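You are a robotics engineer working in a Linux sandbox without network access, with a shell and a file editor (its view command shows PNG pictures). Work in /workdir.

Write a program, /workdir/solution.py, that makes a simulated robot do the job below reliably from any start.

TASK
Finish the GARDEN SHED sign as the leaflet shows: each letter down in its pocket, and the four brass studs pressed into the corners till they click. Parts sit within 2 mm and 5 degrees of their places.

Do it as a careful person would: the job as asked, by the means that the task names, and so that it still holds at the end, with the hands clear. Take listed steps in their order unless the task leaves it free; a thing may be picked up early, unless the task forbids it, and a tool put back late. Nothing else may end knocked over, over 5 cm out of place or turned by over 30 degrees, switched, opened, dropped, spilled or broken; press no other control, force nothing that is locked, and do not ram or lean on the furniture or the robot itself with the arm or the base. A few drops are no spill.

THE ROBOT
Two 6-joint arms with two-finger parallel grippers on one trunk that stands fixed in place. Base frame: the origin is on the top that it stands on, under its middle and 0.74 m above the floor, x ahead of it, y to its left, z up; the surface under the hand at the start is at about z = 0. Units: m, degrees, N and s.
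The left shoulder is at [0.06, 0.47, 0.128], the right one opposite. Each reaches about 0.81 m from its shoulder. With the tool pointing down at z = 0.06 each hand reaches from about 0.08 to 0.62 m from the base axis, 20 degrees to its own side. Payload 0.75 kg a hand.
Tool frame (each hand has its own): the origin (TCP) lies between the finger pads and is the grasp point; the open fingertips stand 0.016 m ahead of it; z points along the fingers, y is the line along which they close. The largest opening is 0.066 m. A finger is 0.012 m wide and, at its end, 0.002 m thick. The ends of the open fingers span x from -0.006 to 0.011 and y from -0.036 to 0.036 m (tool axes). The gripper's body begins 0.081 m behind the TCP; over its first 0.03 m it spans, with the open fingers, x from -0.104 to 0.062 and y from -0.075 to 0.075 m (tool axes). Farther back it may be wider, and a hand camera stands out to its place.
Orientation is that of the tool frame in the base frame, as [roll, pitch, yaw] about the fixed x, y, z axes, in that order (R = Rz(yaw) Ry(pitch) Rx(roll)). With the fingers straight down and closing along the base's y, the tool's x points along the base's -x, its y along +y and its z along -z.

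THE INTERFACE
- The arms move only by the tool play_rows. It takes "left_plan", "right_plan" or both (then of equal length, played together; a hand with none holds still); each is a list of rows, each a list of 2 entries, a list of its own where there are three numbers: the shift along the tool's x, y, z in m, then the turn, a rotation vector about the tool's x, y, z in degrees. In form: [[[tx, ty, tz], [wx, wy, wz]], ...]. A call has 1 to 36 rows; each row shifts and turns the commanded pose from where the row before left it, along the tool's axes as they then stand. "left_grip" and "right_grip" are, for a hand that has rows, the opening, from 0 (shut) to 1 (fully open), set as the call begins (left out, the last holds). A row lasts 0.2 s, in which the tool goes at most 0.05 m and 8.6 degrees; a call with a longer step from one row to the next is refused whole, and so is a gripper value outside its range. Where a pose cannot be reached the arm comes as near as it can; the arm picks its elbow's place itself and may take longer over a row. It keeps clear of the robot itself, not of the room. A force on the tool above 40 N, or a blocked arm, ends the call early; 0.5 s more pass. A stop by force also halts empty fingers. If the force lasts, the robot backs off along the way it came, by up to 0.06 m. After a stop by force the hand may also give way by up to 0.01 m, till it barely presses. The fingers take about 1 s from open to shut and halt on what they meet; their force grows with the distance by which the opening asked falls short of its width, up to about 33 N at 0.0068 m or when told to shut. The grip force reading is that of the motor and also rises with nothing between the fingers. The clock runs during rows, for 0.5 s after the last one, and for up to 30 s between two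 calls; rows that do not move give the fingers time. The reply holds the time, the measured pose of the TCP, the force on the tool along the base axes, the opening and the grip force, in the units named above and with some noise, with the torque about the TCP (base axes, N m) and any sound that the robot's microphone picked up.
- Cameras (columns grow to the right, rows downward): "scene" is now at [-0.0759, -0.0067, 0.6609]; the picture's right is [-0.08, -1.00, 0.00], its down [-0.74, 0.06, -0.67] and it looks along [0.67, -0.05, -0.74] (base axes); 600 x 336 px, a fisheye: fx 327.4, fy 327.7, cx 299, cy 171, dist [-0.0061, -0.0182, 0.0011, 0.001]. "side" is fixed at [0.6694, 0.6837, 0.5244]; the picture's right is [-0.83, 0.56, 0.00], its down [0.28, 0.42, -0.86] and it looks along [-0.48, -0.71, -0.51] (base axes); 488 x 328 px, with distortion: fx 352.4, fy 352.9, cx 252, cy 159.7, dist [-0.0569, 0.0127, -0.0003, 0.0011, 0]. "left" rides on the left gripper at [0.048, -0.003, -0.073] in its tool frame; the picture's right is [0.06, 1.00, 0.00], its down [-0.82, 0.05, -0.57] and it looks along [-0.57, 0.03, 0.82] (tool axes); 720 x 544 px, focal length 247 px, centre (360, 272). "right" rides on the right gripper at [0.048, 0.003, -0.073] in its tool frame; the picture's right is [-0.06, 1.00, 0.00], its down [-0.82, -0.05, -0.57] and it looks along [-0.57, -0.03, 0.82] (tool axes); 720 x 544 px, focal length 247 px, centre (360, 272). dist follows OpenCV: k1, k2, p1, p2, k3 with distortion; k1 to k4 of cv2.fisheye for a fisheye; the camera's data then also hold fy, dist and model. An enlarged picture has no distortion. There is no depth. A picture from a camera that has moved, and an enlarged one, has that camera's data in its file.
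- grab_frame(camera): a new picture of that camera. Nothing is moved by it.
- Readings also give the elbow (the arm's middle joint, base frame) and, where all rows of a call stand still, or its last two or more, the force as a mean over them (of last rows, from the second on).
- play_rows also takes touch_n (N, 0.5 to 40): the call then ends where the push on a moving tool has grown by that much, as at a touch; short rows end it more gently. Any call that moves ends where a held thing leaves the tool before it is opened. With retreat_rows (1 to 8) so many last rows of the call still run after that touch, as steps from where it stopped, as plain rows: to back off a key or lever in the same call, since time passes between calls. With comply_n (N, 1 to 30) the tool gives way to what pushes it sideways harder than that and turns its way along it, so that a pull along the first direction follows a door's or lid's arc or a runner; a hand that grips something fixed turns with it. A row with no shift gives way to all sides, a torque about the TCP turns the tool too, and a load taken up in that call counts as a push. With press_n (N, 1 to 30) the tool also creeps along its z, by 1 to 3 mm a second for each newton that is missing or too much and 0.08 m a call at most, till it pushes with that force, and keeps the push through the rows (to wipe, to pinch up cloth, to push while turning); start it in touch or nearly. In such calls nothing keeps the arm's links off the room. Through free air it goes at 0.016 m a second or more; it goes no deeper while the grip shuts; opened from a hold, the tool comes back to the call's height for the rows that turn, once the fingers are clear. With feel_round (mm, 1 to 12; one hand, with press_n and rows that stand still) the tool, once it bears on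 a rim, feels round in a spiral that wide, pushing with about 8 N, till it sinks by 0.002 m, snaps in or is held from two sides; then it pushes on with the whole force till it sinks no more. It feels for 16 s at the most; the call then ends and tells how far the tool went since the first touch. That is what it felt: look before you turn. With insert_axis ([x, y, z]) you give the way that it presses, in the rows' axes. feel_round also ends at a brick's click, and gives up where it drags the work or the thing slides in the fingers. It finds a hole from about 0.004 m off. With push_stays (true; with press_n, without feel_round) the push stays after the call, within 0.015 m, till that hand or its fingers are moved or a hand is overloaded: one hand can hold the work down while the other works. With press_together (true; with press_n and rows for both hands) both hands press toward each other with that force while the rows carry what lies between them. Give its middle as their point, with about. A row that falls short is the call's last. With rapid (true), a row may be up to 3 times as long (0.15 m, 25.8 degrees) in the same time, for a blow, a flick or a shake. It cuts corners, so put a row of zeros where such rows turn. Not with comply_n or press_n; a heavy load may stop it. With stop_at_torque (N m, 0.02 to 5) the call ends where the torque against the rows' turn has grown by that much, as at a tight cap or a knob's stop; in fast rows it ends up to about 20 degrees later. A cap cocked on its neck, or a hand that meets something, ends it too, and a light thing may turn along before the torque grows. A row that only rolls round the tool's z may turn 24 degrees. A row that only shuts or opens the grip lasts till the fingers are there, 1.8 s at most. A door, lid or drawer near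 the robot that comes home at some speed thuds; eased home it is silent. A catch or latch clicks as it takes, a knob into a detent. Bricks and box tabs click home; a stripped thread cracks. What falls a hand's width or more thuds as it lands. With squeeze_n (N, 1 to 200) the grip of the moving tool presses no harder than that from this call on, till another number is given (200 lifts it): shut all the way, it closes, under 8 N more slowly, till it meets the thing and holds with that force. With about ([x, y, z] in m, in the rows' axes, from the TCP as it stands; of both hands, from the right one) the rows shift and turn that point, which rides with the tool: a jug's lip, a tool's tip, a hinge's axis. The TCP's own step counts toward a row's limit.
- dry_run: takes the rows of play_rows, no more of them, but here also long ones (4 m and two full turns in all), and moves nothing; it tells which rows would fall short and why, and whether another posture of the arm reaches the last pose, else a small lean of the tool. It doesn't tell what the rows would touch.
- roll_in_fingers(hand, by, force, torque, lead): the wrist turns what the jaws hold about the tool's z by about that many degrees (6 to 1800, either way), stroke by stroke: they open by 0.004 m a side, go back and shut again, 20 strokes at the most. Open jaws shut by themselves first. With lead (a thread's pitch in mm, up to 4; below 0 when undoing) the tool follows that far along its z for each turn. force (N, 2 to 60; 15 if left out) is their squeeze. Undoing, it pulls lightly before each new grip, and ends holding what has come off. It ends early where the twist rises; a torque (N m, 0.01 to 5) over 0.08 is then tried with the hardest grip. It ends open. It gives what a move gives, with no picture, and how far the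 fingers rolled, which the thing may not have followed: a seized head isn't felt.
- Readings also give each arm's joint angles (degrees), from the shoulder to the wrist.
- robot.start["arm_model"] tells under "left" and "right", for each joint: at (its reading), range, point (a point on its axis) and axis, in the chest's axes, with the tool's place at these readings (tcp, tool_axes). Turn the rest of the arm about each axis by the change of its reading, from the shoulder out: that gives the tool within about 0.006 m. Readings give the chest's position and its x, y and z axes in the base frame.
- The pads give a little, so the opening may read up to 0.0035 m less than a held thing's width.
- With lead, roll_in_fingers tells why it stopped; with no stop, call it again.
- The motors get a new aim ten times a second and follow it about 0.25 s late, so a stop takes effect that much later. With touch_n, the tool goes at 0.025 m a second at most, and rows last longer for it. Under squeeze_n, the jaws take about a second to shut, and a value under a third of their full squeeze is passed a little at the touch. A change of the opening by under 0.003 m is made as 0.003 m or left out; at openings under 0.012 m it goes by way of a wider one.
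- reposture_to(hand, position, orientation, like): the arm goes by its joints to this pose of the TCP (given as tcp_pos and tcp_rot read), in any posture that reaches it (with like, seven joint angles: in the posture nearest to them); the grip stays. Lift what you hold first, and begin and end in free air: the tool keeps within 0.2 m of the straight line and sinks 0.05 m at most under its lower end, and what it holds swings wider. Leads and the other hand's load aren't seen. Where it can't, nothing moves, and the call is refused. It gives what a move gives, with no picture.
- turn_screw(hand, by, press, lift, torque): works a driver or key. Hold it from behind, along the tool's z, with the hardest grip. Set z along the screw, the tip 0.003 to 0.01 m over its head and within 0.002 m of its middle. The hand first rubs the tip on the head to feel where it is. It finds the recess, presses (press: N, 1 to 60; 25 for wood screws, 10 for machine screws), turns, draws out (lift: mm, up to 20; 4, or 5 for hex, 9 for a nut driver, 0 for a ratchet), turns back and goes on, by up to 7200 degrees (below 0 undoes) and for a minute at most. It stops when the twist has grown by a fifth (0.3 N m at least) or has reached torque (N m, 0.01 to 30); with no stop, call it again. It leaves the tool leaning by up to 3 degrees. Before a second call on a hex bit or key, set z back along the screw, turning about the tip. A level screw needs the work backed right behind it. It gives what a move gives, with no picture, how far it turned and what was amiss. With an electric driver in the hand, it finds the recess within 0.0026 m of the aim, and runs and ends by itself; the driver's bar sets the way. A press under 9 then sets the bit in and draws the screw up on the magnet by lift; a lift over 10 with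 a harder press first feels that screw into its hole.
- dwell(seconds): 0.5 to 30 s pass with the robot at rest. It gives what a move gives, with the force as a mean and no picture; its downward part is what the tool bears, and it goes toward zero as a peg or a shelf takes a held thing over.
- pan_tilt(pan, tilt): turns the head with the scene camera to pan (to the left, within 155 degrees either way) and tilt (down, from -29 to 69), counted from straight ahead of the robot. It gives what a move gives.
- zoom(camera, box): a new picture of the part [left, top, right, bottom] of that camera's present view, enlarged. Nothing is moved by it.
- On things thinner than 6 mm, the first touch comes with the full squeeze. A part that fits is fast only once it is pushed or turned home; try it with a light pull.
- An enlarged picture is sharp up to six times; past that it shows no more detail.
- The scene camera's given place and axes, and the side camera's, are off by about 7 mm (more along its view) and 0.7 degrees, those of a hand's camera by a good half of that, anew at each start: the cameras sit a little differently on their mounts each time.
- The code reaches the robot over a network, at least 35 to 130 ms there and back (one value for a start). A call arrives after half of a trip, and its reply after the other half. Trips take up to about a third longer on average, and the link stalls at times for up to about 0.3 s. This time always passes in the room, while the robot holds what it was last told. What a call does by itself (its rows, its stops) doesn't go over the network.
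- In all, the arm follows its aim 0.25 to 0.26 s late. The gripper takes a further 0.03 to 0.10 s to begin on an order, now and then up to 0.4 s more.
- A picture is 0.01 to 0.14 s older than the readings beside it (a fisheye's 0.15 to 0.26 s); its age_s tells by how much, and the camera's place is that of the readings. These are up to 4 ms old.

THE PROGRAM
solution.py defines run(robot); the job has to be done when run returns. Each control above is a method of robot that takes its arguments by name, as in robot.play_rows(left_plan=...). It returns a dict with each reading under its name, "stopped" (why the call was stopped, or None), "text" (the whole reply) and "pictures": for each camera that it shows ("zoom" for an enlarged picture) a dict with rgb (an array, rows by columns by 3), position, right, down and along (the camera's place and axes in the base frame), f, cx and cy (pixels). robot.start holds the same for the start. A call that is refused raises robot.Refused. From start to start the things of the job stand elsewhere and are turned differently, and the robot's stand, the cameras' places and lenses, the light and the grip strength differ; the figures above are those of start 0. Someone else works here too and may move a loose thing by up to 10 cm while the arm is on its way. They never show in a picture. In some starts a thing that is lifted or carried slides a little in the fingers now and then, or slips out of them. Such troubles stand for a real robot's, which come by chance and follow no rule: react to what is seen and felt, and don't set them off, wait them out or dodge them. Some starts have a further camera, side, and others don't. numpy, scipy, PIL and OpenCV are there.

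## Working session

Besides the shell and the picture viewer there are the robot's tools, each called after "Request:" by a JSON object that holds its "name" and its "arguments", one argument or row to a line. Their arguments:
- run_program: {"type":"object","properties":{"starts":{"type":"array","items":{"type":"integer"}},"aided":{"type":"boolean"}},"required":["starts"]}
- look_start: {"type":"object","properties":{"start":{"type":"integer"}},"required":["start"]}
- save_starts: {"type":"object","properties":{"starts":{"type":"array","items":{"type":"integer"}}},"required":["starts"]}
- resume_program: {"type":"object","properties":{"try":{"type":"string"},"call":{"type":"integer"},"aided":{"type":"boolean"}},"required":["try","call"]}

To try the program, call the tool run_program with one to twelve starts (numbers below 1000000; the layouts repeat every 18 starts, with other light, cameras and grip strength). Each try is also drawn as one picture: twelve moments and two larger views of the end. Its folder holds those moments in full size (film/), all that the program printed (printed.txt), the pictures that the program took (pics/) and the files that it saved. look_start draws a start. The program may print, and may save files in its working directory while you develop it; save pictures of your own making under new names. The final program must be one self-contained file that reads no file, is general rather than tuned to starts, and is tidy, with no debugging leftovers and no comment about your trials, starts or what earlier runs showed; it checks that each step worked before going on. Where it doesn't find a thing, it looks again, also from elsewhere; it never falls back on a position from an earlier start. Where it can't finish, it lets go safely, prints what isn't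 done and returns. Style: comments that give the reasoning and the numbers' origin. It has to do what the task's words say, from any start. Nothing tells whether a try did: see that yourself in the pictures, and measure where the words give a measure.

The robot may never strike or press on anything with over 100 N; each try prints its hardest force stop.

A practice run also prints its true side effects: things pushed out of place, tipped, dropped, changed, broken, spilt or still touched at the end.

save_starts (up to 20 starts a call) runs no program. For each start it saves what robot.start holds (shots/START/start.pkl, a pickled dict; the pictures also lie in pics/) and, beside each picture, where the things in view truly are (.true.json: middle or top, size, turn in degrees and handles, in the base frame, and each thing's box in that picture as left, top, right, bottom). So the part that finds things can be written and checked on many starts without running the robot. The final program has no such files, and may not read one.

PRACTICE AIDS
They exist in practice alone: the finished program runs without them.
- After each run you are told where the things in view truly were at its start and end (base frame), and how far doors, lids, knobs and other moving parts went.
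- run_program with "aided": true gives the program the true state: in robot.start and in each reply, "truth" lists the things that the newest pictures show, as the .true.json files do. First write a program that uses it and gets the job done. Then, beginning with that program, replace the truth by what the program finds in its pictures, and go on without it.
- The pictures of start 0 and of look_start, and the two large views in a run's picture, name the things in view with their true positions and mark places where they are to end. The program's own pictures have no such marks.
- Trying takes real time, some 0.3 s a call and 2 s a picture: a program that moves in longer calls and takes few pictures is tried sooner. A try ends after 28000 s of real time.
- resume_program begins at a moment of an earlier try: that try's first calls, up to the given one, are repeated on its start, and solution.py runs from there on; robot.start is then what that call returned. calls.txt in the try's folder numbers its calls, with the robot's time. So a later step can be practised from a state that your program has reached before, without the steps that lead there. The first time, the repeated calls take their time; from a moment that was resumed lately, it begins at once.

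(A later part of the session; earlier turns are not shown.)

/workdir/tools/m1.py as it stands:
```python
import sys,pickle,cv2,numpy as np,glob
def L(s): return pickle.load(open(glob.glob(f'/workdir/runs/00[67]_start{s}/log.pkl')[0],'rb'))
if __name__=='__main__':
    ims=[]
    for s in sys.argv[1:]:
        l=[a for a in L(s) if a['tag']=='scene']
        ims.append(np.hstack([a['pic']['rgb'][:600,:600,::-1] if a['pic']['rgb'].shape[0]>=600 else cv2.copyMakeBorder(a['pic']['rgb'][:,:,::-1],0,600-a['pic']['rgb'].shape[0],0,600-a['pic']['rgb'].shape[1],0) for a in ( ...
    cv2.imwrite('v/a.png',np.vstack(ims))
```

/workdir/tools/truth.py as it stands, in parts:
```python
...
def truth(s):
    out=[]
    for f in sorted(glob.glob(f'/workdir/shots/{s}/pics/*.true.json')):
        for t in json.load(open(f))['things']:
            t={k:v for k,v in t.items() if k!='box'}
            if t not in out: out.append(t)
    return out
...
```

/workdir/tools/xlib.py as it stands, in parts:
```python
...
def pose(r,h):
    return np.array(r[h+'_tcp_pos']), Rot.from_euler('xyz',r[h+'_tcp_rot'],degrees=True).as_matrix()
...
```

View /workdir/v/a.png

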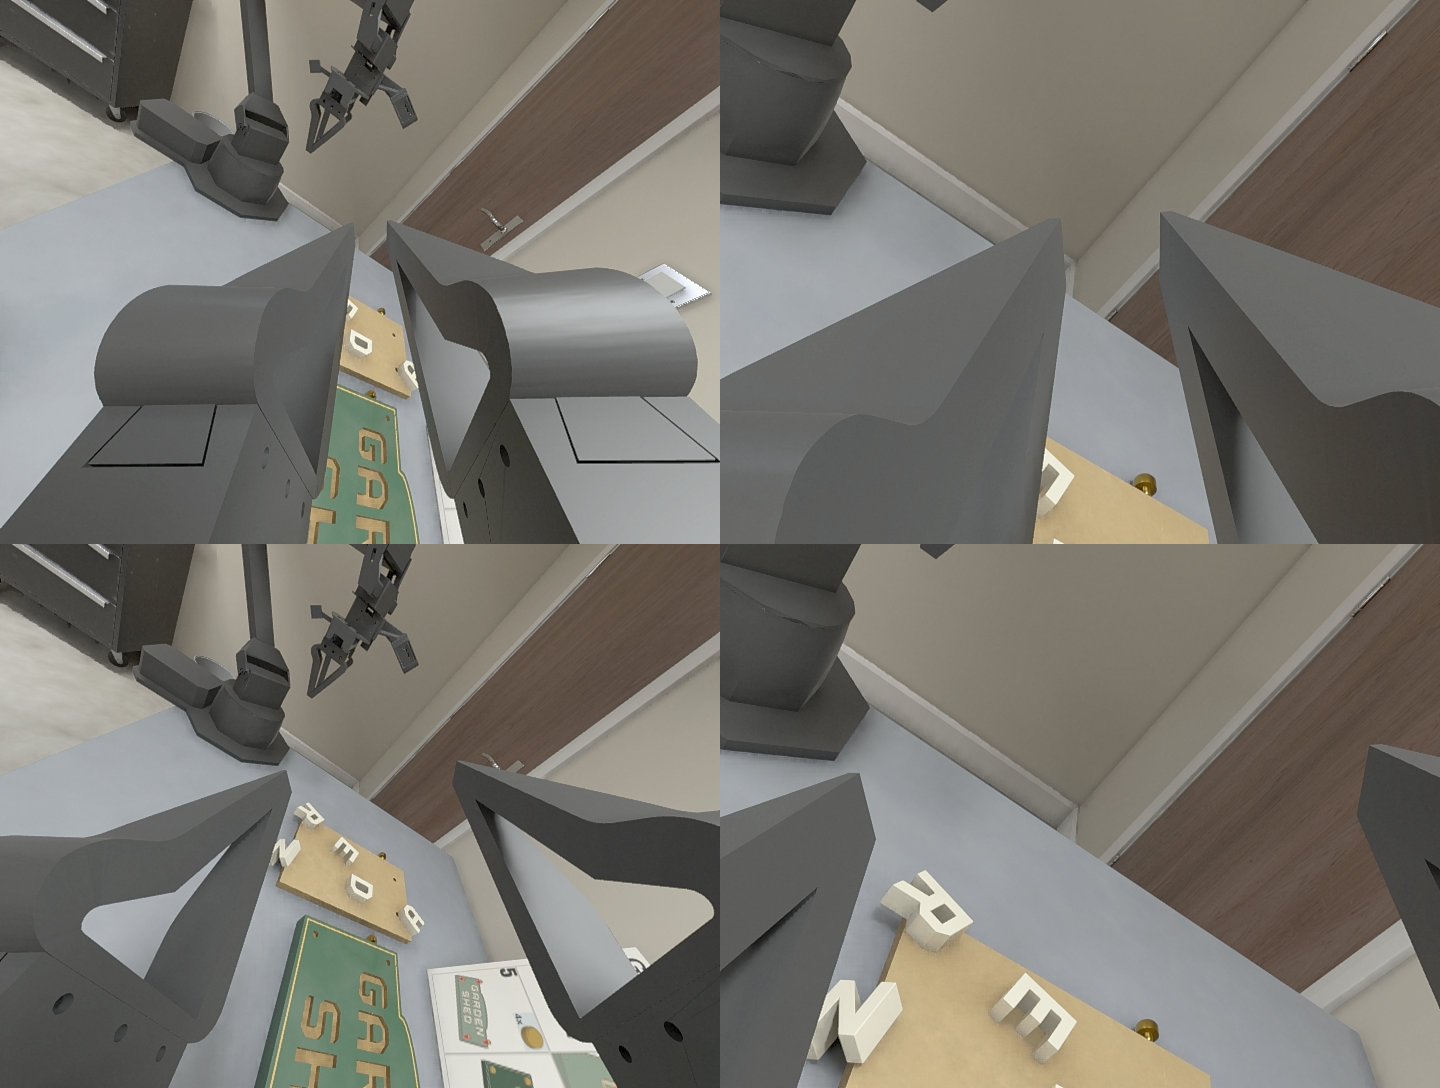

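```bash
cd /workdir && ls runs | tr '\n' ' ' && cat > tools/t.py <<'E'
import sys;sys.path.insert(0,'tools')
from m1 import *
from xlib import *
# nominal camera in tool frame, from readings of all starts
for h in ('left','right'):
    A=[];P=[]
    for i in range(18):
        s=pickle.load(open(f'shots/{i}/start.pkl','rb'));c=s['pictures'][h];p,R=pose(s,h)
        P.append(R.T@(np.array(c['position'])-p)*1000);A.append(R.T@np.array([c['right'],c['down'],c['along']]).T)
    print(h,np.mean(P,0),np.std(P,0));print(np.mean(A,0),np.std(A,0).max())
print({k:v for k,v in c.items() if k!='rgb'})
print([round(pickle.load(open(f'shots/{i}/start.pkl','rb'))['pictures']['left']['f'],1) for i in range(18)])
print(s.keys()); print(s['text'][:1500])
E
python tools/t.py
```

```text
002_start0 003_start0 004_start1 005_start0 006_start18 006_start19 006_start20 006_start21 006_start22 006_start23 006_start24 006_start25 006_start26 007_start27 007_start28 007_start29 007_start30 007_start31 007_start32 007_start33 007_start34 007_start35 left [ 47.5724  -3.3727 -72.7034] [0.1351 0.1111 0.0862]
[[ 0.0599 -0.8168 -0.5739]
 [ 0.9982  0.0491  0.0343]
 [ 0.0002 -0.5749  0.8182]] 0.0010808145076429076
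right [ 47.4167   1.3501 -72.5641] [0.2701 0.1121 0.2487]
[[-0.0595 -0.8169 -0.5737]
 [ 0.9982 -0.0486 -0.0343]
 [ 0.0001 -0.5747  0.8184]] 0.001167124742267091
{'position': array([ 0.2942, -0.0906,  0.2934]), 'right': array([ 0.0577,  0.9983, -0.0086]), 'down': array([ 0.8206, -0.0425,  0.57  ]), 'along': array([ 0.5686, -0.0399, -0.8216]), 'f': 247.3, 'cx': 360.0, 'cy': 272.0, 'age_s': 0.046}
[247.3, 247.3, 247.3, 247.3, 247.3, 247.3, 247.3, 247.3, 247.3, 247.3, 247.3, 247.3, 247.3, 247.3, 247.3, 247.3, 247.3, 247.3]
dict_keys(['stopped', 'text', 'time_s', 'left_tcp_pos', 'left_tcp_rot', 'left_force', 'left_torque', 'left_opening', 'left_gripper_force', 'left_joint angles', 'left_elbow', 'right_tcp_pos', 'right_tcp_rot', 'right_force', 'right_torque', 'right_opening', 'right_gripper_force', 'right_joint angles', 'right_elbow', 'chest position', 'chest axes', 'head pan, tilt', 'pictures', 'arm_model'])
time_s: 0.0
left_tcp_pos: [0.3192, 0.1536, 0.2202]
left_tcp_rot: [179.4, -0.5, -179.9]
left_force: [-0.1, 0.0, 0.0]
left_torque: [0.0, -0.01, 0.01]
left_opening: 0.0661
left_gripper_force: 0.0
left_joint angles: [50.7, 10.3, 0.0, 78.3, 0.0, 92.2, 50.7]
left_elbow: [0.1311, 0.3832, 0.4129]
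right_tcp_pos: [0.3413, -0.0925, 0.2206]
right_tcp_rot: [-179.5, -0.3, -179.9]
right_force: [-0.2, 0.2, 0.0]
right_torque: [0.0, 0.0, 0.06]
right_opening: 0.0661
right_gripper_force: 0.0
right_joint angles: [53.3, 23.9, 0.0, 58.1, 0.0, 98.7, 53.2]
right_elbow: [0.165, -0.329, 0.378]
chest position: [0.0, 0.0001, 0.1282]
chest axes: [[1.0, 0.0004, 0.0], [-0.0004, 1.0, 0.0], [0.0, 0.0, 1.0]]
head pan, tilt: [-10.6, 55.5]
```

```bash
cd /workdir && cat > tools/t.py <<'E'
import sys;sys.path.insert(0,'tools')
from m1 import *
ims=[]
for s in range(18,36):
    for a in L(s):
        if isinstance(a['tag'],dict) and 'stud' in a['tag']['name']:
            p=a['pic'];v=np.array([p['right'],p['down'],p['along']])@(np.array(a['tag']['centre'])-p['position']);u=p['f']*v[:2]/v[2]+[p['cx'],p['cy']]
            im=cv2.getRectSubPix(np.ascontiguousarray(p['rgb'][:,:,::-1]),(260,260),tuple(map(float,u)));im=cv2.resize(im,(170,170),interpolation=cv2.INTER_AREA)
            cv2.putText(im,f"{s} t{a['tag']['tilt']}",(2,12),0,.45,(0,0,255),1);ims.append(im)
print(len(ims))
while len(ims)%10: ims.append(ims[0]*0)
cv2.imwrite('v/a.png',np.vstack([np.hstack(ims[i:i+10]) for i in range(0,len(ims),10)]))
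E
python tools/t.py
```

```text
72
```

View /workdir/v/a.png

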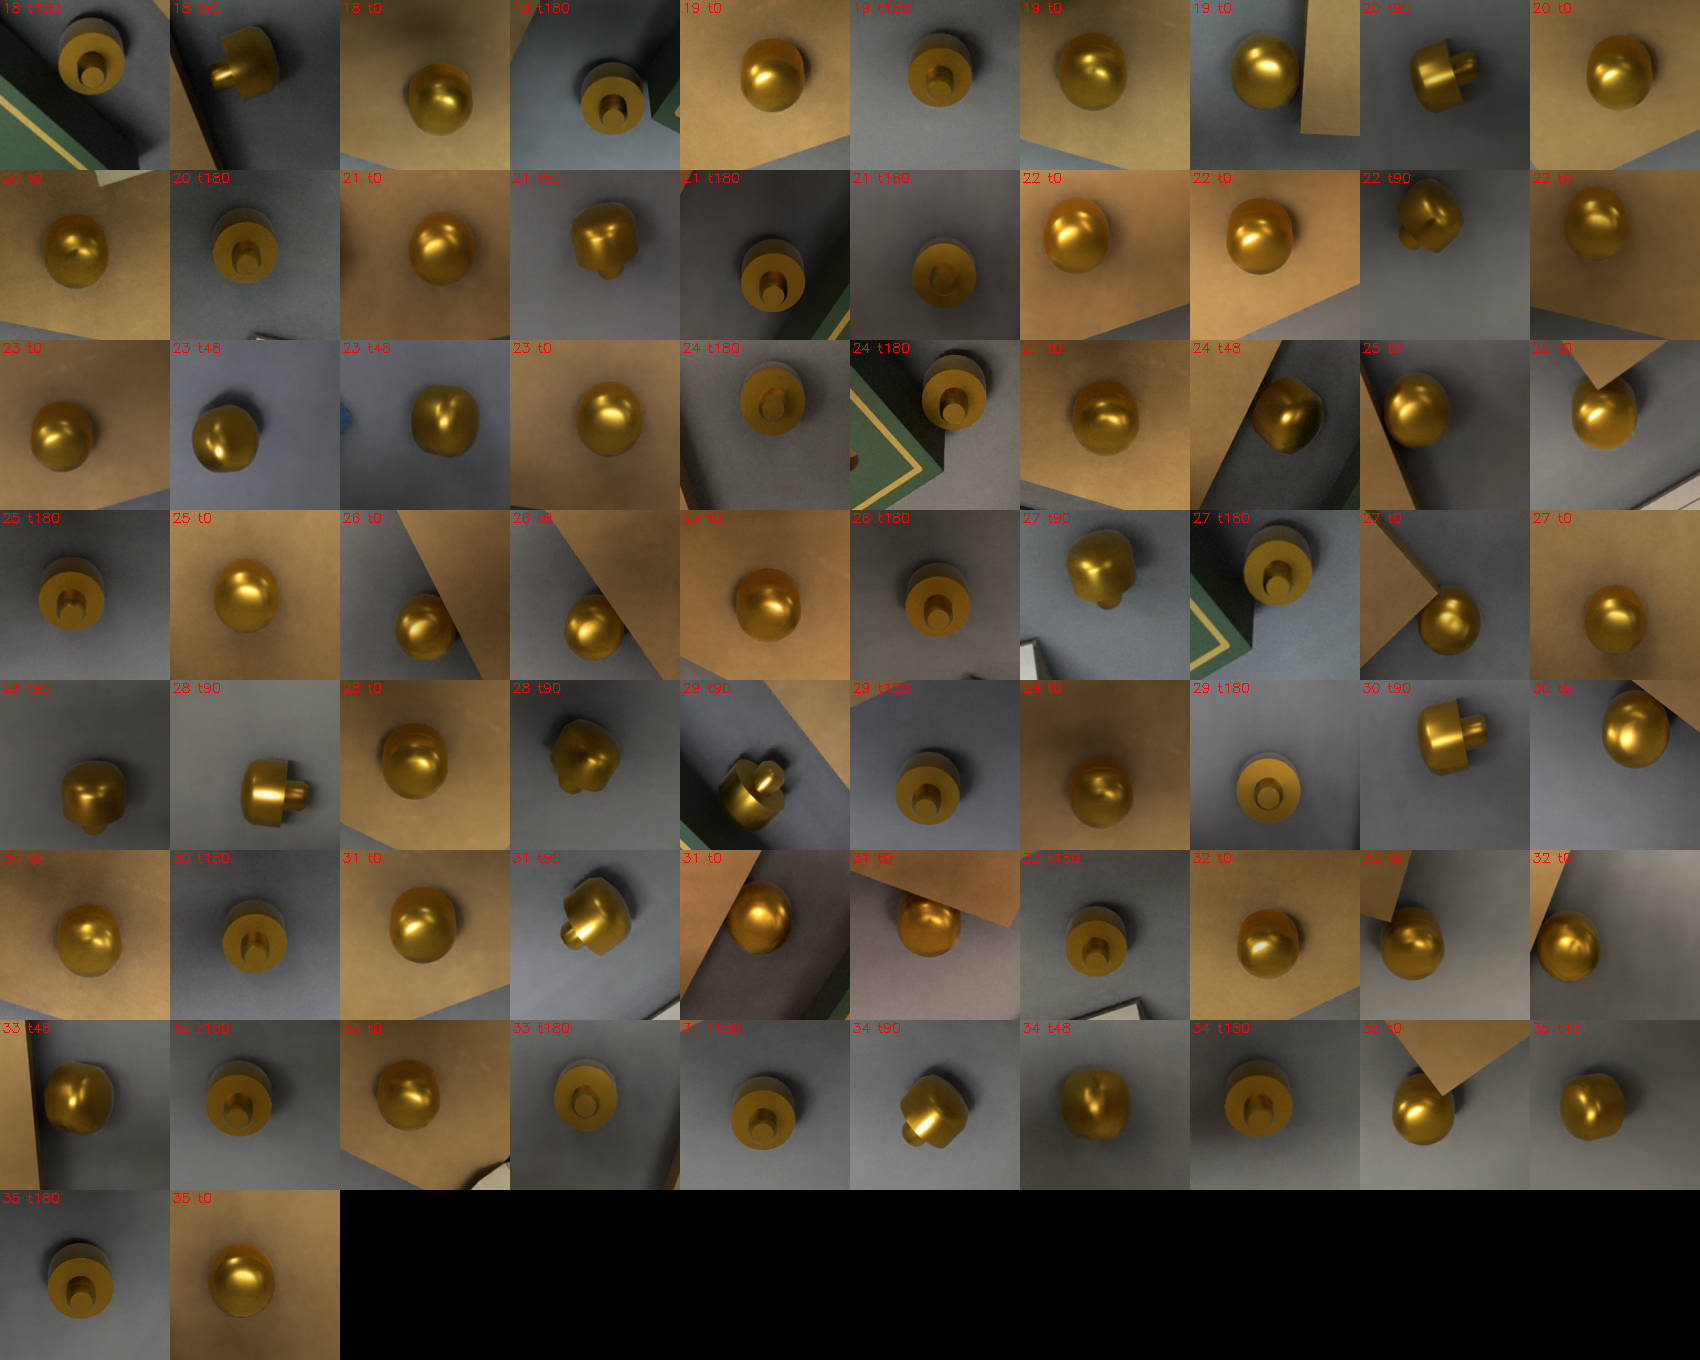

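```bash
mkdir -p /workdir/src && cd /workdir && cat > src/a_base.py <<'E'
"""Finish the GARDEN SHED sign: ten letters into their pockets, then four studs into the corners.

Lengths are in mm and angles in degrees throughout; poses are 4x4 matrices.
"""
import cv2
import numpy as np
from scipy.spatial.transform import Rotation

X, Y, Z = 0, 1, 2


class Trouble(Exception):
    """A step did not work; the job looks again and tries anew."""


# ---------------------------------------------------------------- geometry

def turn(axis, degrees):
    """Pose(s) turned about a coordinate axis."""
    a = np.radians(degrees)
    i, j = (axis + 1) % 3, (axis + 2) % 3
    pose = np.zeros(np.shape(a) + (4, 4)) + np.eye(4)
    pose[..., i, i] = pose[..., j, j] = np.cos(a)
    pose[..., j, i] = np.sin(a)
    pose[..., i, j] = -np.sin(a)
    return pose


def shift(x=0.0, y=0.0, z=0.0):
    pose = np.eye(4)
    pose[:3, 3] = x, y, z
    return pose


def frame(axes, origin):
    pose = shift(*origin)
    pose[:3, :3] = axes
    return pose


inv = np.linalg.inv


def carry(pose, points):
    """Points of a frame, given in the frame that holds its pose."""
    return np.asarray(points) @ pose[:3, :3].T + pose[:3, 3]


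def nudge(pose, step):
    """The pose shifted by step[:3] and turned about its own origin by step[3:], in outer axes."""
    spin = Rotation.from_rotvec(step[3:], degrees=True).as_matrix()
    return frame(spin @ pose[:3, :3], pose[:3, 3] + step[:3])


def gap(start, end):
    """The step that nudges start onto end."""
    spin = Rotation.from_matrix(end[:3, :3] @ start[:3, :3].T).as_rotvec(degrees=True)
    return np.r_[end[:3, 3] - start[:3, 3], spin]


def length(vectors):
    return np.linalg.norm(vectors, axis=-1)


def unit(vectors):
    return vectors / (length(vectors)[..., None] + 1e-12)


def tilt_of(pose):
    """Angle of a frame's z axis from straight up."""
    return np.degrees(np.arccos(np.clip(pose[..., 2, 2], -1, 1)))


def heading(vector):
    return np.degrees(np.arctan2(vector[..., 1], vector[..., 0]))


def aligned(start, end):
    """The smallest turn that takes one direction into another."""
    axis = np.cross(start, end)
    angle = np.arctan2(length(axis), np.dot(start, end))
    return frame(Rotation.from_rotvec(unit(axis + [1e-9, 0, 0]) * angle).as_matrix(), (0, 0, 0))


# Tool pointing down and closing along the base's y.
DOWN = turn(Y, 180)


E
cat > src/b_shapes.py <<'E'
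# ---------------------------------------------------------------- shapes

def cap_triangles(loops):
    """Triangles that fill flat outlines (holes included), cut into strips at every corner's y."""
    a = np.vstack(loops)
    b = np.vstack([np.roll(loop, -1, 0) for loop in loops])
    levels = np.unique(a[:, Y].round(6))
    triangles = []
    for low, high in zip(levels, levels[1:]):
        cut = (a[:, Y] - (low + high) / 2) * (b[:, Y] - (low + high) / 2) < 0
        slope = (b - a)[cut] / (b - a)[cut, Y, None]
        p, q = (a[cut] + slope * (y - a[cut, Y, None]) for y in (low, high))
        order = np.argsort(p[:, X] + q[:, X])
        for i, j in zip(order[::2], order[1::2]):
            triangles += [(p[i], p[j], q[j]), (p[i], q[j], q[i])]
    return np.array(triangles)


def along(starts, ends, spacing):
    """Evenly spread points on line pieces, with the index of the piece of each."""
    counts = np.maximum(1, np.round(length(ends - starts) / spacing)).astype(int)
    index = np.repeat(np.arange(len(counts)), counts)
    share = np.concatenate([(np.arange(n) + 0.5) / n for n in counts])
    return starts[index] + share[:, None] * (ends - starts)[index], index


class Solid:
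    """A body made of walls between level rings; each wall is an array [ring, corner, xyz].

    Rings run anticlockwise (clockwise round a hole) and are listed from the bottom up.
    """

    def __init__(self, walls, spacing):
        walls = [np.asarray(wall, float) for wall in walls]
        triangles = [cap_triangles([wall[end] for wall in walls]) for end in (0, -1)]
        lines = []
        for wall in walls:
            ahead = np.roll(wall, -1, 1)
            normal = unit(np.cross(ahead[1:] - wall[:-1], wall[1:] - ahead[:-1]))
            up = np.zeros_like(wall[:1]) + [0, 0, 1]
            capped = np.concatenate([-up, normal, up])
            lines += [(wall, ahead, capped[:-1], capped[1:]),
                      (wall[:-1], wall[1:], np.roll(normal, 1, 1), normal)]
            triangles += [np.stack([wall[:-1], ahead[:-1], ahead[1:]], 2).reshape(-1, 3, 3),
                          np.stack([wall[:-1], ahead[1:], wall[1:]], 2).reshape(-1, 3, 3)]
        starts, ends, one, other = (np.vstack([line[k].reshape(-1, 3) for line in lines]) for k in range(4))
        self.points, index = along(starts, ends, spacing)
        self.tangents = unit(ends - starts)[index]
        self.faces = np.stack([one, other])[:, index]
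        # A fold of over 40 degrees shows as an edge even where it is not on the outline.
        self.sharp = (one * other).sum(1)[index] < np.cos(np.radians(40))
        triangles = np.vstack(triangles)
        sides = triangles[:, 1:] - triangles[:, :1]
        self.triangles = triangles[length(np.cross(sides[:, 0], sides[:, 1])) > 1e-6]
        self.corners = np.vstack([wall.reshape(-1, 3) for wall in walls])
        self.radius = length(self.corners).max()

    def hides(self, points, eye):
        """Which points lie behind the body as seen from the eye (all in the body's frame)."""
        rays = self.triangles - eye
        rays = rays[np.linalg.det(rays) < -1e-3] if len(rays) > 200 else rays[abs(np.linalg.det(rays)) > 1e-3]
        shares = inv(rays.transpose(0, 2, 1)) @ (points - eye).T
        beyond = 1 + 0.2 / length(points - eye)
        return ((shares.min(1) > 1e-7) & (shares.sum(1) > beyond)).any(0)

    def edges(self, eye):
        """Points and directions of the edges seen from the eye, and their colour cues (none)."""
        front = ((eye - self.points) * self.faces).sum(2) > 0
        seen = np.flatnonzero((front[0] != front[1]) | (self.sharp & front[0]))
        seen = seen[~self.hides(self.points[seen], eye)]
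        return self.points[seen], self.tangents[seen], np.zeros((len(seen), 3))


def prism(loops, bottom, top, spacing):
    return Solid([[np.c_[loop, np.full(len(loop), z)] for z in (bottom, top)] for loop in loops], spacing)


def circle(radius, corners=24):
    a = np.arange(corners) * 2 * np.pi / corners
    return radius * np.c_[np.cos(a), np.sin(a)]


def rectangle(half_x, half_y):
    return np.array([(-1, -1), (1, -1), (1, 1), (-1, 1)]) * [half_x, half_y]


# Letters are 34 x 46 x 18 with strokes 9 wide; outlines as measured in close pictures.
OUTLINES = {
    'A': [[(0, 0), (9, 0), (9, 13), (25, 13), (25, 0), (34, 0), (34, 36), (24, 46), (10, 46), (0, 36)],
          [(9, 22), (9, 33), (13, 37), (21, 37), (25, 33), (25, 22)]],
    'D': [[(0, 0), (24, 0), (34, 10), (34, 36), (24, 46), (0, 46)],
          [(9, 9), (9, 37), (21, 37), (25, 33), (25, 13), (21, 9)]],
    'E': [[(0, 0), (34, 0), (34, 9), (9, 9), (9, 18.5), (27, 18.5), (27, 27.5), (9, 27.5), (9, 37),
           (34, 37), (34, 46), (0, 46)]],
    'G': [[(7, 0), (27, 0), (34, 7), (34, 26), (17, 26), (17, 18), (25, 18), (25, 9), (9, 9), (9, 37),
           (34, 37), (34, 42), (30, 46), (7, 46), (0, 39), (0, 7)]],
    'H': [[(0, 0), (9, 0), (9, 18.5), (25, 18.5), (25, 0), (34, 0), (34, 46), (25, 46), (25, 27.5),
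           (9, 27.5), (9, 46), (0, 46)]],
    'N': [[(0, 0), (9, 0), (9, 29), (25, 0), (34, 0), (34, 46), (25, 46), (25, 17), (9, 46), (0, 46)]],
    'R': [[(0, 0), (9, 0), (9, 17), (16, 17), (24, 0), (34, 0), (26, 18), (34, 24), (34, 39), (27, 46), (0, 46)],
          [(9, 26), (9, 37), (25, 37), (25, 26)]],
    'S': [[(4, 0), (27, 0), (34, 7), (34, 22), (28.5, 27.5), (9, 27.5), (9, 37), (34, 37), (34, 42), (30, 46),
           (7, 46), (0, 39), (0, 24), (5.5, 18.5), (25, 18.5), (25, 9), (0, 9), (0, 4)]],
}
OUTLINES = {name: [np.subtract(loop, (17.0, 23.0)) for loop in loops] for name, loops in OUTLINES.items()}
HALF_LETTER = np.array([17.0, 23.0, 9.0])

# The stud as (radius, height) from the tip of its peg to the top of its dome; its origin is
# the middle of the head's straight part, where the fingers take it.
STUD_PROFILE = [(3, -10.5), (4, -9.5), (4, -4), (9, -4), (9, 4), (8.2, 5.6), (6.2, 7), (3, 8)]

SHAPES = {name: prism(loops, -9, 9, 2.0) for name, loops in OUTLINES.items()}
SHAPES['stud'] = Solid([[np.c_[circle(r, 32), np.full(32, z)] for r, z in STUD_PROFILE]], 1.5)
BOARD = prism([rectangle(130, 80)], -17, 0, 6.0)

# The plaque's origin is the middle of its top face; x runs along the text, y up the sign.
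PLAQUE_TOP, BOARD_TOP = 27.0, 17.0
POCKET_DEPTH, POCKET_PLAY = 5.0, 0.35
POCKETS = [(name, shift(43 * (i - (len(word) - 1) / 2), y))
           for word, y in (('GARDEN', 24), ('SHED', -48)) for i, name in enumerate(word)]
HOLES = [shift(x, y) for y in (52, -74) for x in (-148, 148)]
HOLE_RADIUS = 4.25


class Plaque(Solid):
    """Known by the borders between its green face and what is redder: pockets, holes, gold line."""

    def __init__(self):
        arch = [(90 * np.cos(a), 72 + 22 * np.sin(a)) for a in np.linspace(0, np.pi, 9)]
        outline = np.array([(-168, -94), (168, -94), (168, 72), *arch, (-168, 72)])
        super().__init__([[np.c_[outline, np.full(len(outline), z)] for z in (-PLAQUE_TOP, 0)]], 4.0)
        lines = []  # start, end, spacing, outward offset; the green lies to the right
        for name, place in POCKETS:
            for loop in OUTLINES[name]:
                lines.append((loop + place[:2, 3], np.roll(loop, -1, 0) + place[:2, 3], 3.0, POCKET_PLAY))
        for place in HOLES:
            loop = circle(HOLE_RADIUS + 0.03) + place[:2, 3]
            lines.append((loop, np.roll(loop, -1, 0), 1.0, 0))
        # The gold line runs 4.0 to 5.9 in from the rim; only its straight stretches are used.
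        a = np.array([(-161, -94), (168, -87), (161, 72), (-95, 72), (-168, 65)], float)
        b = np.array([(161, -94), (168, 65), (95, 72), (-161, 72), (-168, -87)], float)
        lines += [(a, b, 3.0, -4.0), (b, a, 3.0, 5.9)]
        marks, directions = [], []
        for starts, ends, spacing, offset in lines:
            points, index = along(starts, ends, spacing)
            tangents = unit(ends - starts)[index]
            marks.append(points + offset * tangents[:, ::-1] * [1, -1])
            directions.append(tangents)
        self.marks, self.directions = (np.pad(np.vstack(v), ((0, 0), (0, 1))) for v in (marks, directions))

    def edges(self, eye):
        return self.marks, self.directions, np.zeros_like(self.marks) + [-2.0, 2.0, 0]


PLAQUE = Plaque()

E
cat > src/c_vision.py <<'E'

# ---------------------------------------------------------------- fitting shapes to pictures

# Relative changes of red, green and blue -> brightness and two colour differences. Colour counts
# double, because shadows change the brightness alone.
CONTRAST = np.array([[1 / 3, 2, 0], [1 / 3, -2, 2], [1 / 3, 0, -2]], np.float32)
# Relative change per pixel at which an edge counts half; about three times the pictures' grain.
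FAINT = 0.03


class View:
    """A pinhole picture with the pose of its camera (x right, y down, z along the view)."""

    def __init__(self, picture, pose):
        self.rgb = np.asarray(picture['rgb'], np.float32)
        self.size = np.array(self.rgb.shape[1::-1])
        self.f = float(picture['f'])
        self.centre = np.array([picture['cx'], picture['cy']]) - 0.5
        self.pose = pose
        self.levels = {}

    @property
    def eye(self):
        return self.pose[:3, 3]

    def local(self, points):
        return (np.asarray(points) - self.eye) @ self.pose[:3, :3]

    def project(self, points):
        v = self.local(points)
        return self.f * v[..., :2] / np.maximum(v[..., 2:], 1.0) + self.centre

    def shows(self, points, margin=4):
        uv = self.project(points)
        return (self.local(points)[..., Z] > 20) & ((uv > margin) & (uv < self.size - 1 - margin)).all(-1)

    def scale(self, point):
        """Pixels per mm at a point."""
        return self.f / max(self.local(point)[Z], 20.0)

    def point_at(self, pixel, height):
        """Where a pixel's ray meets a level plane."""
        ray = self.pose[:3, :3] @ np.r_[(pixel - self.centre) / self.f, 1]
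        return self.eye + ray * (height - self.eye[Z]) / min(ray[Z], -1e-3)

    def slopes(self, level):
        """Relative change of each colour along the columns and rows, at 1 / 2**level size."""
        if level not in self.levels:
            image = self.rgb
            for _ in range(level):
                image = cv2.pyrDown(image)
            base = cv2.GaussianBlur(image, (0, 0), 5) + 12
            image = cv2.GaussianBlur(image, (0, 0), 0.7)
            self.levels[level] = [cv2.Sobel(image, -1, *order, scale=1 / 8) / base for order in ((1, 0), (0, 1))]
        return self.levels[level]

    def strength(self, pixels, normals, cues, level):
        """How strong an edge with these normals is at pixels [point, try, uv].

        A point with a cue answers only to that change of colour along its normal.
        """
        where = (pixels / 2 ** level).astype(np.float32)
        du, dv = (cv2.remap(slope, where, None, cv2.INTER_LINEAR) for slope in self.slopes(level))
        nu, nv = normals.astype(np.float32).T[:, :, None, None]
        across, lengthwise = du * nu + dv * nv, dv * nu - du * nv
        cued = (across * cues[:, None].astype(np.float32)).sum(2)
        plain = length(across @ CONTRAST)
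        return np.maximum(np.where(cues.any(1)[:, None], cued, plain) - 0.6 * length(lengthwise @ CONTRAST), 0)


class Outline:
    """The edges that a group of solids shows in one view, kept in the group's frame."""

    def __init__(self, view, pieces, pose, blockers=(), most=500):
        eye = carry(inv(pose), view.eye)
        found = []
        for solid, place in pieces:
            points, tangents, cues = solid.edges(carry(inv(place), eye))
            found.append((carry(place, points), tangents @ place[:3, :3].T, cues))
        points, tangents, cues = (np.vstack(part) for part in zip(*found))
        world = carry(pose, points)
        keep = np.flatnonzero(view.shows(world))
        others = [(solid, pose @ place) for solid, place in pieces] if len(pieces) > 1 else []
        for solid, place in [*blockers, *others]:
            rays = unit(world[keep] - view.eye)
            near = length(np.cross(rays, place[:3, 3] - view.eye)) < solid.radius
            if near.any():
                back = inv(place)
                near[near] = solid.hides(carry(back, world[keep[near]]), carry(back, view.eye))
                keep = keep[~near]
        self.share = len(keep) / max(len(points), 1)
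        keep = keep[np.linspace(0, len(keep) - 1, min(most, len(keep))).astype(int)]
        self.view, self.points, self.tangents, self.cues = view, points[keep], tangents[keep], cues[keep]

    def __len__(self):
        return len(self.points)

    def drawn(self, pose):
        """World points, their pixels and the picture normals (to the right of the tangents)."""
        world = carry(pose, self.points)
        pixels = self.view.project(world)
        run = unit(self.view.project(world + 0.1 * self.tangents @ pose[:3, :3].T) - pixels)
        return world, pixels, run[:, ::-1] * [-1, 1]

    def measure(self, pose, spread):
        """Per point: pixels to the picture's edge nearby, trust in it (0..1), and its Jacobian."""
        view = self.view
        world, pixels, normals = self.drawn(pose)
        level = int(np.clip(np.log2(spread / 1.2), 0, 3))
        reach = int(2.5 * spread / 2 ** level) + 2
        steps = np.arange(-reach, reach + 1.0) * 2 ** level
        s = view.strength(pixels[:, None] + steps[:, None] * normals[:, None], normals, self.cues, level)
        before, middle, after = s[:, :-2], s[:, 1:-1], s[:, 2:]
        peak = (middle > before) & (middle >= after)
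        offsets = steps[1:-1] + 2 ** level * peak * 0.5 * (after - before) / np.maximum(2 * middle - before - after, 1e-9)
        weights = peak * middle ** 2 / (middle ** 2 + FAINT ** 2) * np.exp(-0.5 * (offsets / spread) ** 2)
        total = weights.sum(1)
        push = np.c_[view.f * normals, -((pixels - view.centre) * normals).sum(1)]
        push = push / view.local(world)[:, 2:] @ view.pose[:3, :3].T
        jacobian = np.c_[push, np.radians(np.cross(world - pose[:3, 3], push))]
        return (weights * offsets).sum(1) / (total + 1e-9), np.minimum(total, 1), jacobian


class Fit:
    """Pose at which a group of solids lies best on the edges of some views.

    pieces: (solid, pose in the group's frame); blockers: (solid, world pose) that may hide them;
    doubt: how far the guess may be off along and about the world's axes; slack: how far (mm) the
    edges may be from where they are drawn at first.
    """

    def __init__(self, views, pieces, guess, doubt, slack, blockers=(), start=None):
        self.pose = guess if start is None else start
        prior = np.diag(1 / np.square(doubt, dtype=float)) if np.ndim(doubt) == 1 else inv(doubt)
        self.score, self.count, self.share, self.cover = 0.0, 0, 0.0, inv(prior)
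        scales = [view.scale(self.pose[:3, 3]) if pieces[0][0].radius < 100 else
                  view.f / abs(view.eye[Z] - self.pose[2, 3]) for view in views]
        while True:
            outlines = [Outline(view, pieces, self.pose, blockers) for view in views]
            used = [(o, max(slack * k, 0.9)) for o, k in zip(outlines, scales) if len(o) > 5]
            if not used:
                return
            for _ in range(3):
                normal, pull, trusts = prior.copy(), prior @ gap(self.pose, guess), []
                for outline, spread in used:
                    offsets, trust, jacobian = outline.measure(self.pose, spread)
                    # Neighbouring points err together, so about four of them count as one.
                    weighted = jacobian.T * (trust / (trust + 0.2) / (4 * spread ** 2))
                    normal += weighted @ jacobian
                    pull += weighted @ offsets
                    trusts.append(trust)
                self.pose = nudge(self.pose, np.linalg.solve(normal, pull))
            if slack <= 0.25 or slack * max(scales) <= 0.9:
                break
            slack = max(slack * 0.6, 0.25)
        self.outlines, self.trusts = [o for o, _ in used], trusts
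        trust = np.concatenate(trusts)
        self.score, self.count, self.cover = trust.mean(), len(trust), inv(normal)
        self.share = max(o.share for o in outlines)


def slide(view, pieces, guess, reach, blockers=(), grain=1.5):
    """The guess moved across the view, by up to reach, to where its edges find most support."""
    outline = Outline(view, pieces, guess, blockers, most=150)
    if len(outline) < 6:
        return guess, 0.0
    world, pixels, normals = outline.drawn(guess)
    scale = view.scale(world.mean(0))
    level = int(np.clip(np.round(np.log2(grain * scale / 1.5)), 0, 3))
    steps = np.arange(-reach, reach + 0.01, max(grain, reach / 20))
    moves = np.stack(np.meshgrid(steps, steps), -1).reshape(-1, 2)
    moves = moves[length(moves) <= reach + 0.01]
    nearness = view.f / view.local(world)[:, Z]
    s = view.strength(pixels[:, None] + moves * nearness[:, None, None], normals, outline.cues, level)
    support = (s / (s + 2 * FAINT)).mean(0) * (1 - 0.15 * (length(moves) / reach) ** 2)
    best = support.argmax()
    return shift(*view.pose[:3, :2] @ moves[best]) @ guess, support[best]

E
cat > tools/build.sh <<'E'
#!/bin/bash
# lib.py = all modules (for offline tests); with an argument: solution.py = modules + that file
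cd /workdir
cat src/[a-z]_*.py > tools/lib.py
if [ -n "$1" ]; then cat tools/lib.py "$@" > solution.py; fi
E
chmod +x tools/build.sh; tools/build.sh
cat > tools/dbg.py <<'E'
import sys,pickle,glob,time
sys.path.insert(0,'/workdir/tools')
from lib import *
np.set_printoptions(precision=2,suppress=True,linewidth=200)
def L(s): return pickle.load(open(glob.glob(f'/workdir/runs/00[67]_start{s}/log.pkl')[0],'rb'))
def TR(s): return pickle.load(open(glob.glob(f'/workdir/runs/00[67]_start{s}/truth.pkl')[0],'rb'))
def campose(p): return frame(Rotation.from_matrix(np.array([p['right'],p['down'],p['along']]).T).as_matrix(),np.array(p['position'])*1000)
def readpose(r,h): return frame(Rotation.from_euler('xyz',r[h+'_tcp_rot'],degrees=True).as_matrix(),np.array(r[h+'_tcp_pos'])*1000)
def canvas(view,k=1,gamma=0.75):
    im=(255*(view.rgb[:,:,::-1]/255)**gamma).astype(np.uint8)
    return cv2.resize(im,None,fx=k,fy=k,interpolation=cv2.INTER_CUBIC)
def draw(im,view,pieces,pose,blockers=(),k=1,col=None):
    o=Outline(view,pieces,pose,blockers,most=3000)
    if len(o)==0: return im
    _,uv,_=o.drawn(pose);_,t,_=o.measure(pose,1.5)
    for u,w in zip(uv,t):
        u=(u+.5)*k-.5
        cv2.circle(im,(int(u[0]*16),int(u[1]*16)),12,col or (0,int(255*w),int(255*(1-w))),-1,cv2.LINE_AA,4)
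    return im
def sheet(ims,n,path='/workdir/v/a.png'):
    ims=list(ims)
    h=max(i.shape[0] for i in ims);w=max(i.shape[1] for i in ims)
    ims=[cv2.copyMakeBorder(i,0,h-i.shape[0],0,w-i.shape[1],0) for i in ims]
    while len(ims)%n: ims.append(ims[0]*0)
    cv2.imwrite(path,np.vstack([np.hstack(ims[i:i+n]) for i in range(0,len(ims),n)]))
def crop(im,view,P,half,size,k=1):
    u=(view.project(P)+.5)*k;h=int(half*view.scale(P)*k)
    return cv2.resize(cv2.getRectSubPix(im,(2*h,2*h),tuple(map(float,u))),(size,size),interpolation=cv2.INTER_AREA)
def label(im,s):
    cv2.putText(im,s,(2,12),0,.42,(0,0,0),3);cv2.putText(im,s,(2,12),0,.42,(255,255,0),1);return im
E
cat > tools/t.py <<'E'
from dbg import *
L3=pickle.load(open('runs/003_start0/log.pkl','rb'));ims=[]
T0=shift(390,-55,27)@turn(Z,-90)
P=[(PLAQUE,np.eye(4))]
for i in range(6):
    vs=[View(l['pic'],campose(l['pic'])) for l in L3[2*i:2*i+2]]
    t=time.time()
    T,s=slide(vs[0],P,T0,20,grain=2.5);t1=time.time()-t
    f=Fit(vs[:1],P,T0,[10,10,10,3,3,3],4,start=T);t2=time.time()-t
    g=Fit(vs[1:],P,T0,[10,10,10,3,3,3],1,start=f.pose)
    print(round(s,2),gap(T0,f.pose),round(f.score,2),f.count,'zoom',gap(f.pose,g.pose),round(g.score,2),'sd',np.sqrt(np.diag(f.cover)),round(t1,2),round(t2,2))
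    ims.append(draw(canvas(vs[0]),vs[0],P,f.pose))
sheet(ims[:4],2)
E
cd /workdir && PYTHONPATH=tools python tools/t.py
```

```text
Traceback (most recent call last):
  File "/workdir/tools/t.py", line 1, in <module>
    from dbg import *
  File "/workdir/tools/dbg.py", line 3, in <module>
    from lib import *
  File "/workdir/tools/lib.py", line 5, in <module>
    import cv2
ModuleNotFoundError: No module named 'cv2'
```

View /workdir/v/a.png

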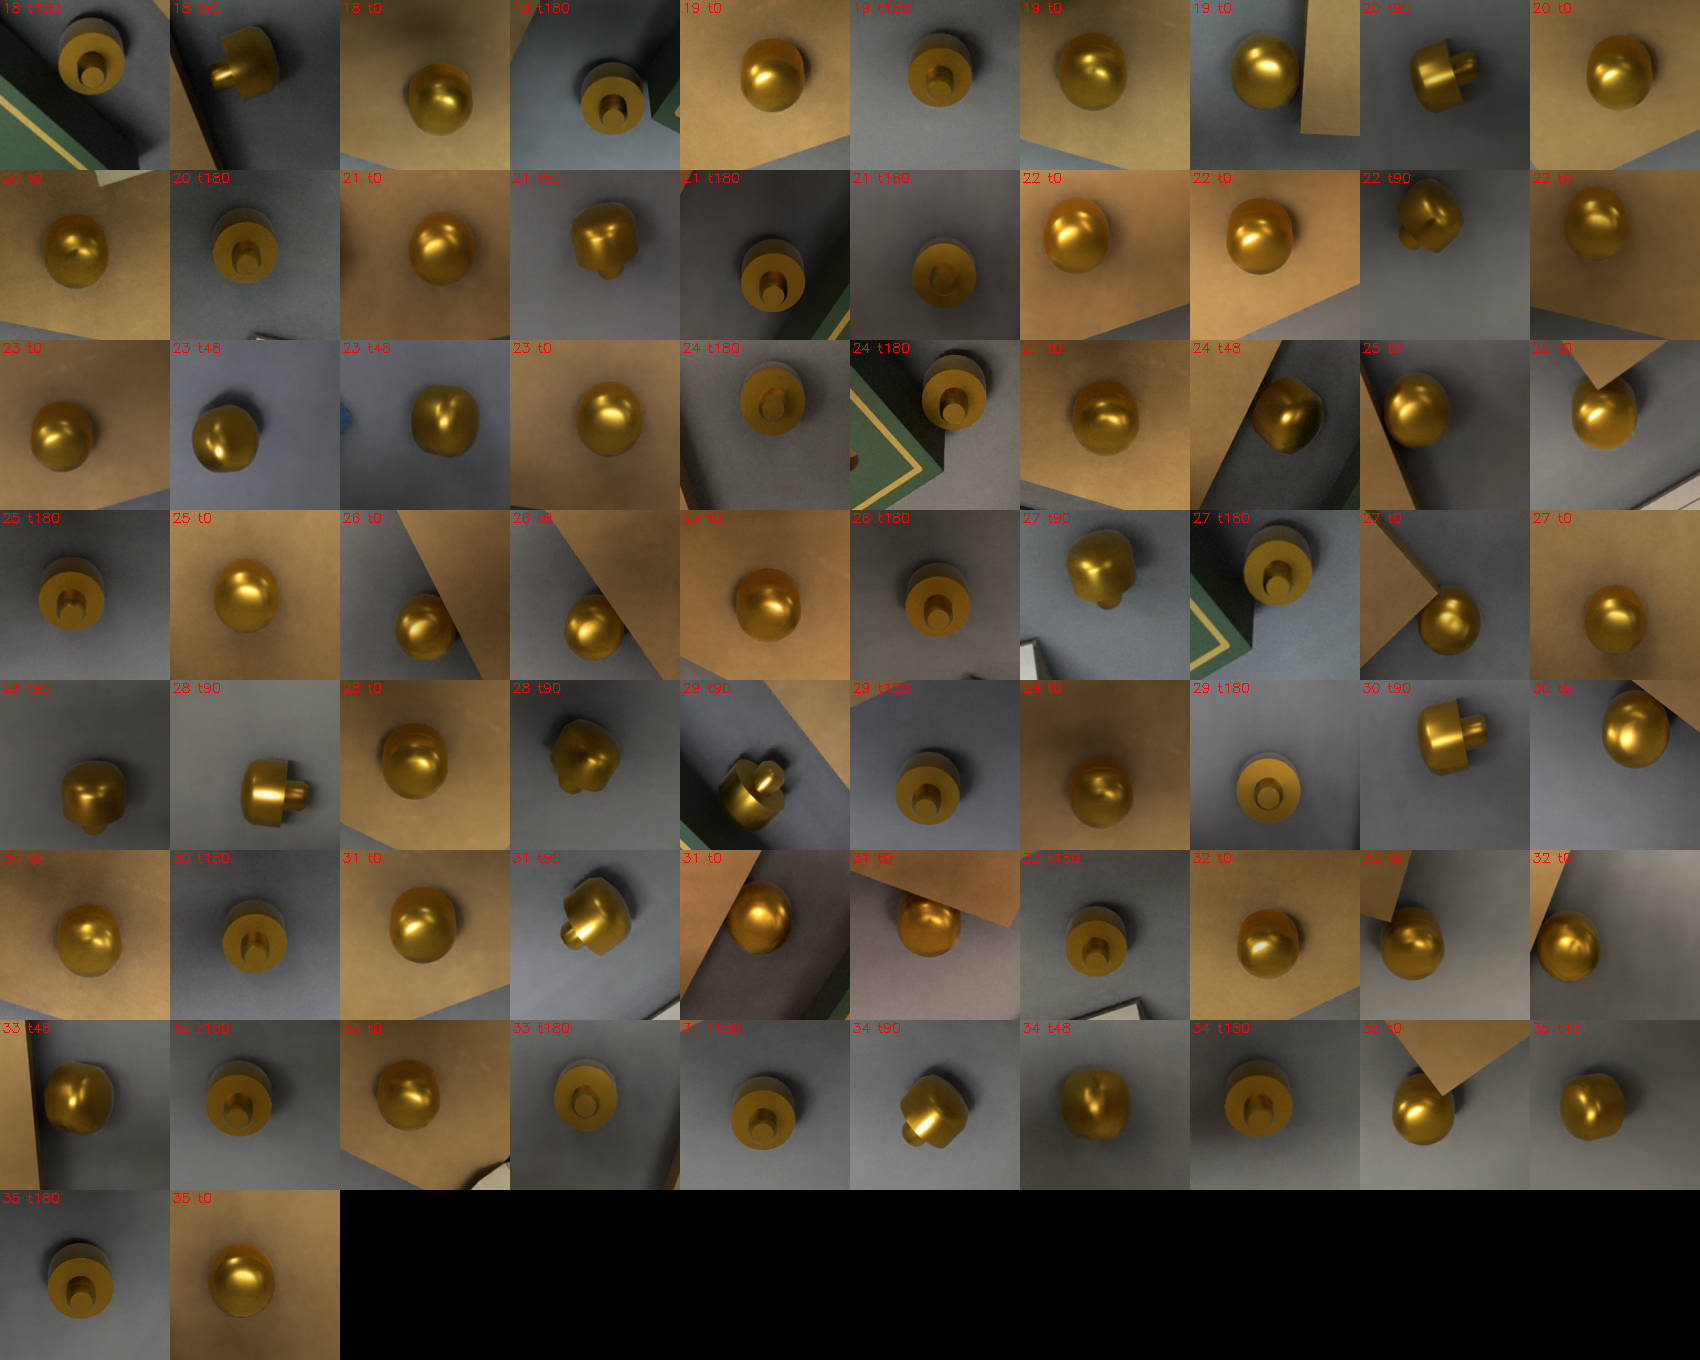

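```bash
cd /workdir && python tools/t.py
```

```text
0.27 [ 2.47  6.08  2.02  2.   -0.3  -2.46] 0.65 500 zoom [ 0.04  0.2  -0.04 -0.14  0.1  -0.01] 0.83 sd [0.1  0.14 0.2  0.11 0.22 0.07] 0.02 0.06
0.25 [ 3.11  4.4   0.79  1.17 -0.48 -2.82] 0.64 500 zoom [ 0.13 -0.08 -0.26 -0.12  0.3  -0.  ] 0.75 sd [0.11 0.15 0.21 0.1  0.24 0.06] 0.01 0.06
0.26 [-1.19  4.28 -0.61  1.07 -0.31 -2.79] 0.62 500 zoom [-0.02 -0.1  -0.32  0.02  0.16  0.  ] 0.79 sd [0.1  0.14 0.16 0.08 0.18 0.06] 0.01 0.04
0.34 [-2.89  6.27 -0.18  1.6   0.33 -2.46] 0.75 500 zoom [-0.02 -0.02 -0.01 -0.08  0.09 -0.01] 0.86 sd [0.11 0.09 0.12 0.08 0.19 0.06] 0.01 0.04
0.41 [-5.08  3.71 -1.35  1.01  0.85 -2.35] 0.75 500 zoom [-0.01 -0.03  0.27 -0.02 -0.15  0.02] 0.85 sd [0.13 0.11 0.31 0.14 0.26 0.08] 0.01 0.04
0.38 [ 0.02  1.75 -0.63  0.5  -0.28 -2.32] 0.67 500 zoom [-0.11  0.15 -0.06 -0.04  0.03 -0.1 ] 0.88 sd [0.11 0.14 0.14 0.09 0.16 0.06] 0.01 0.04
```

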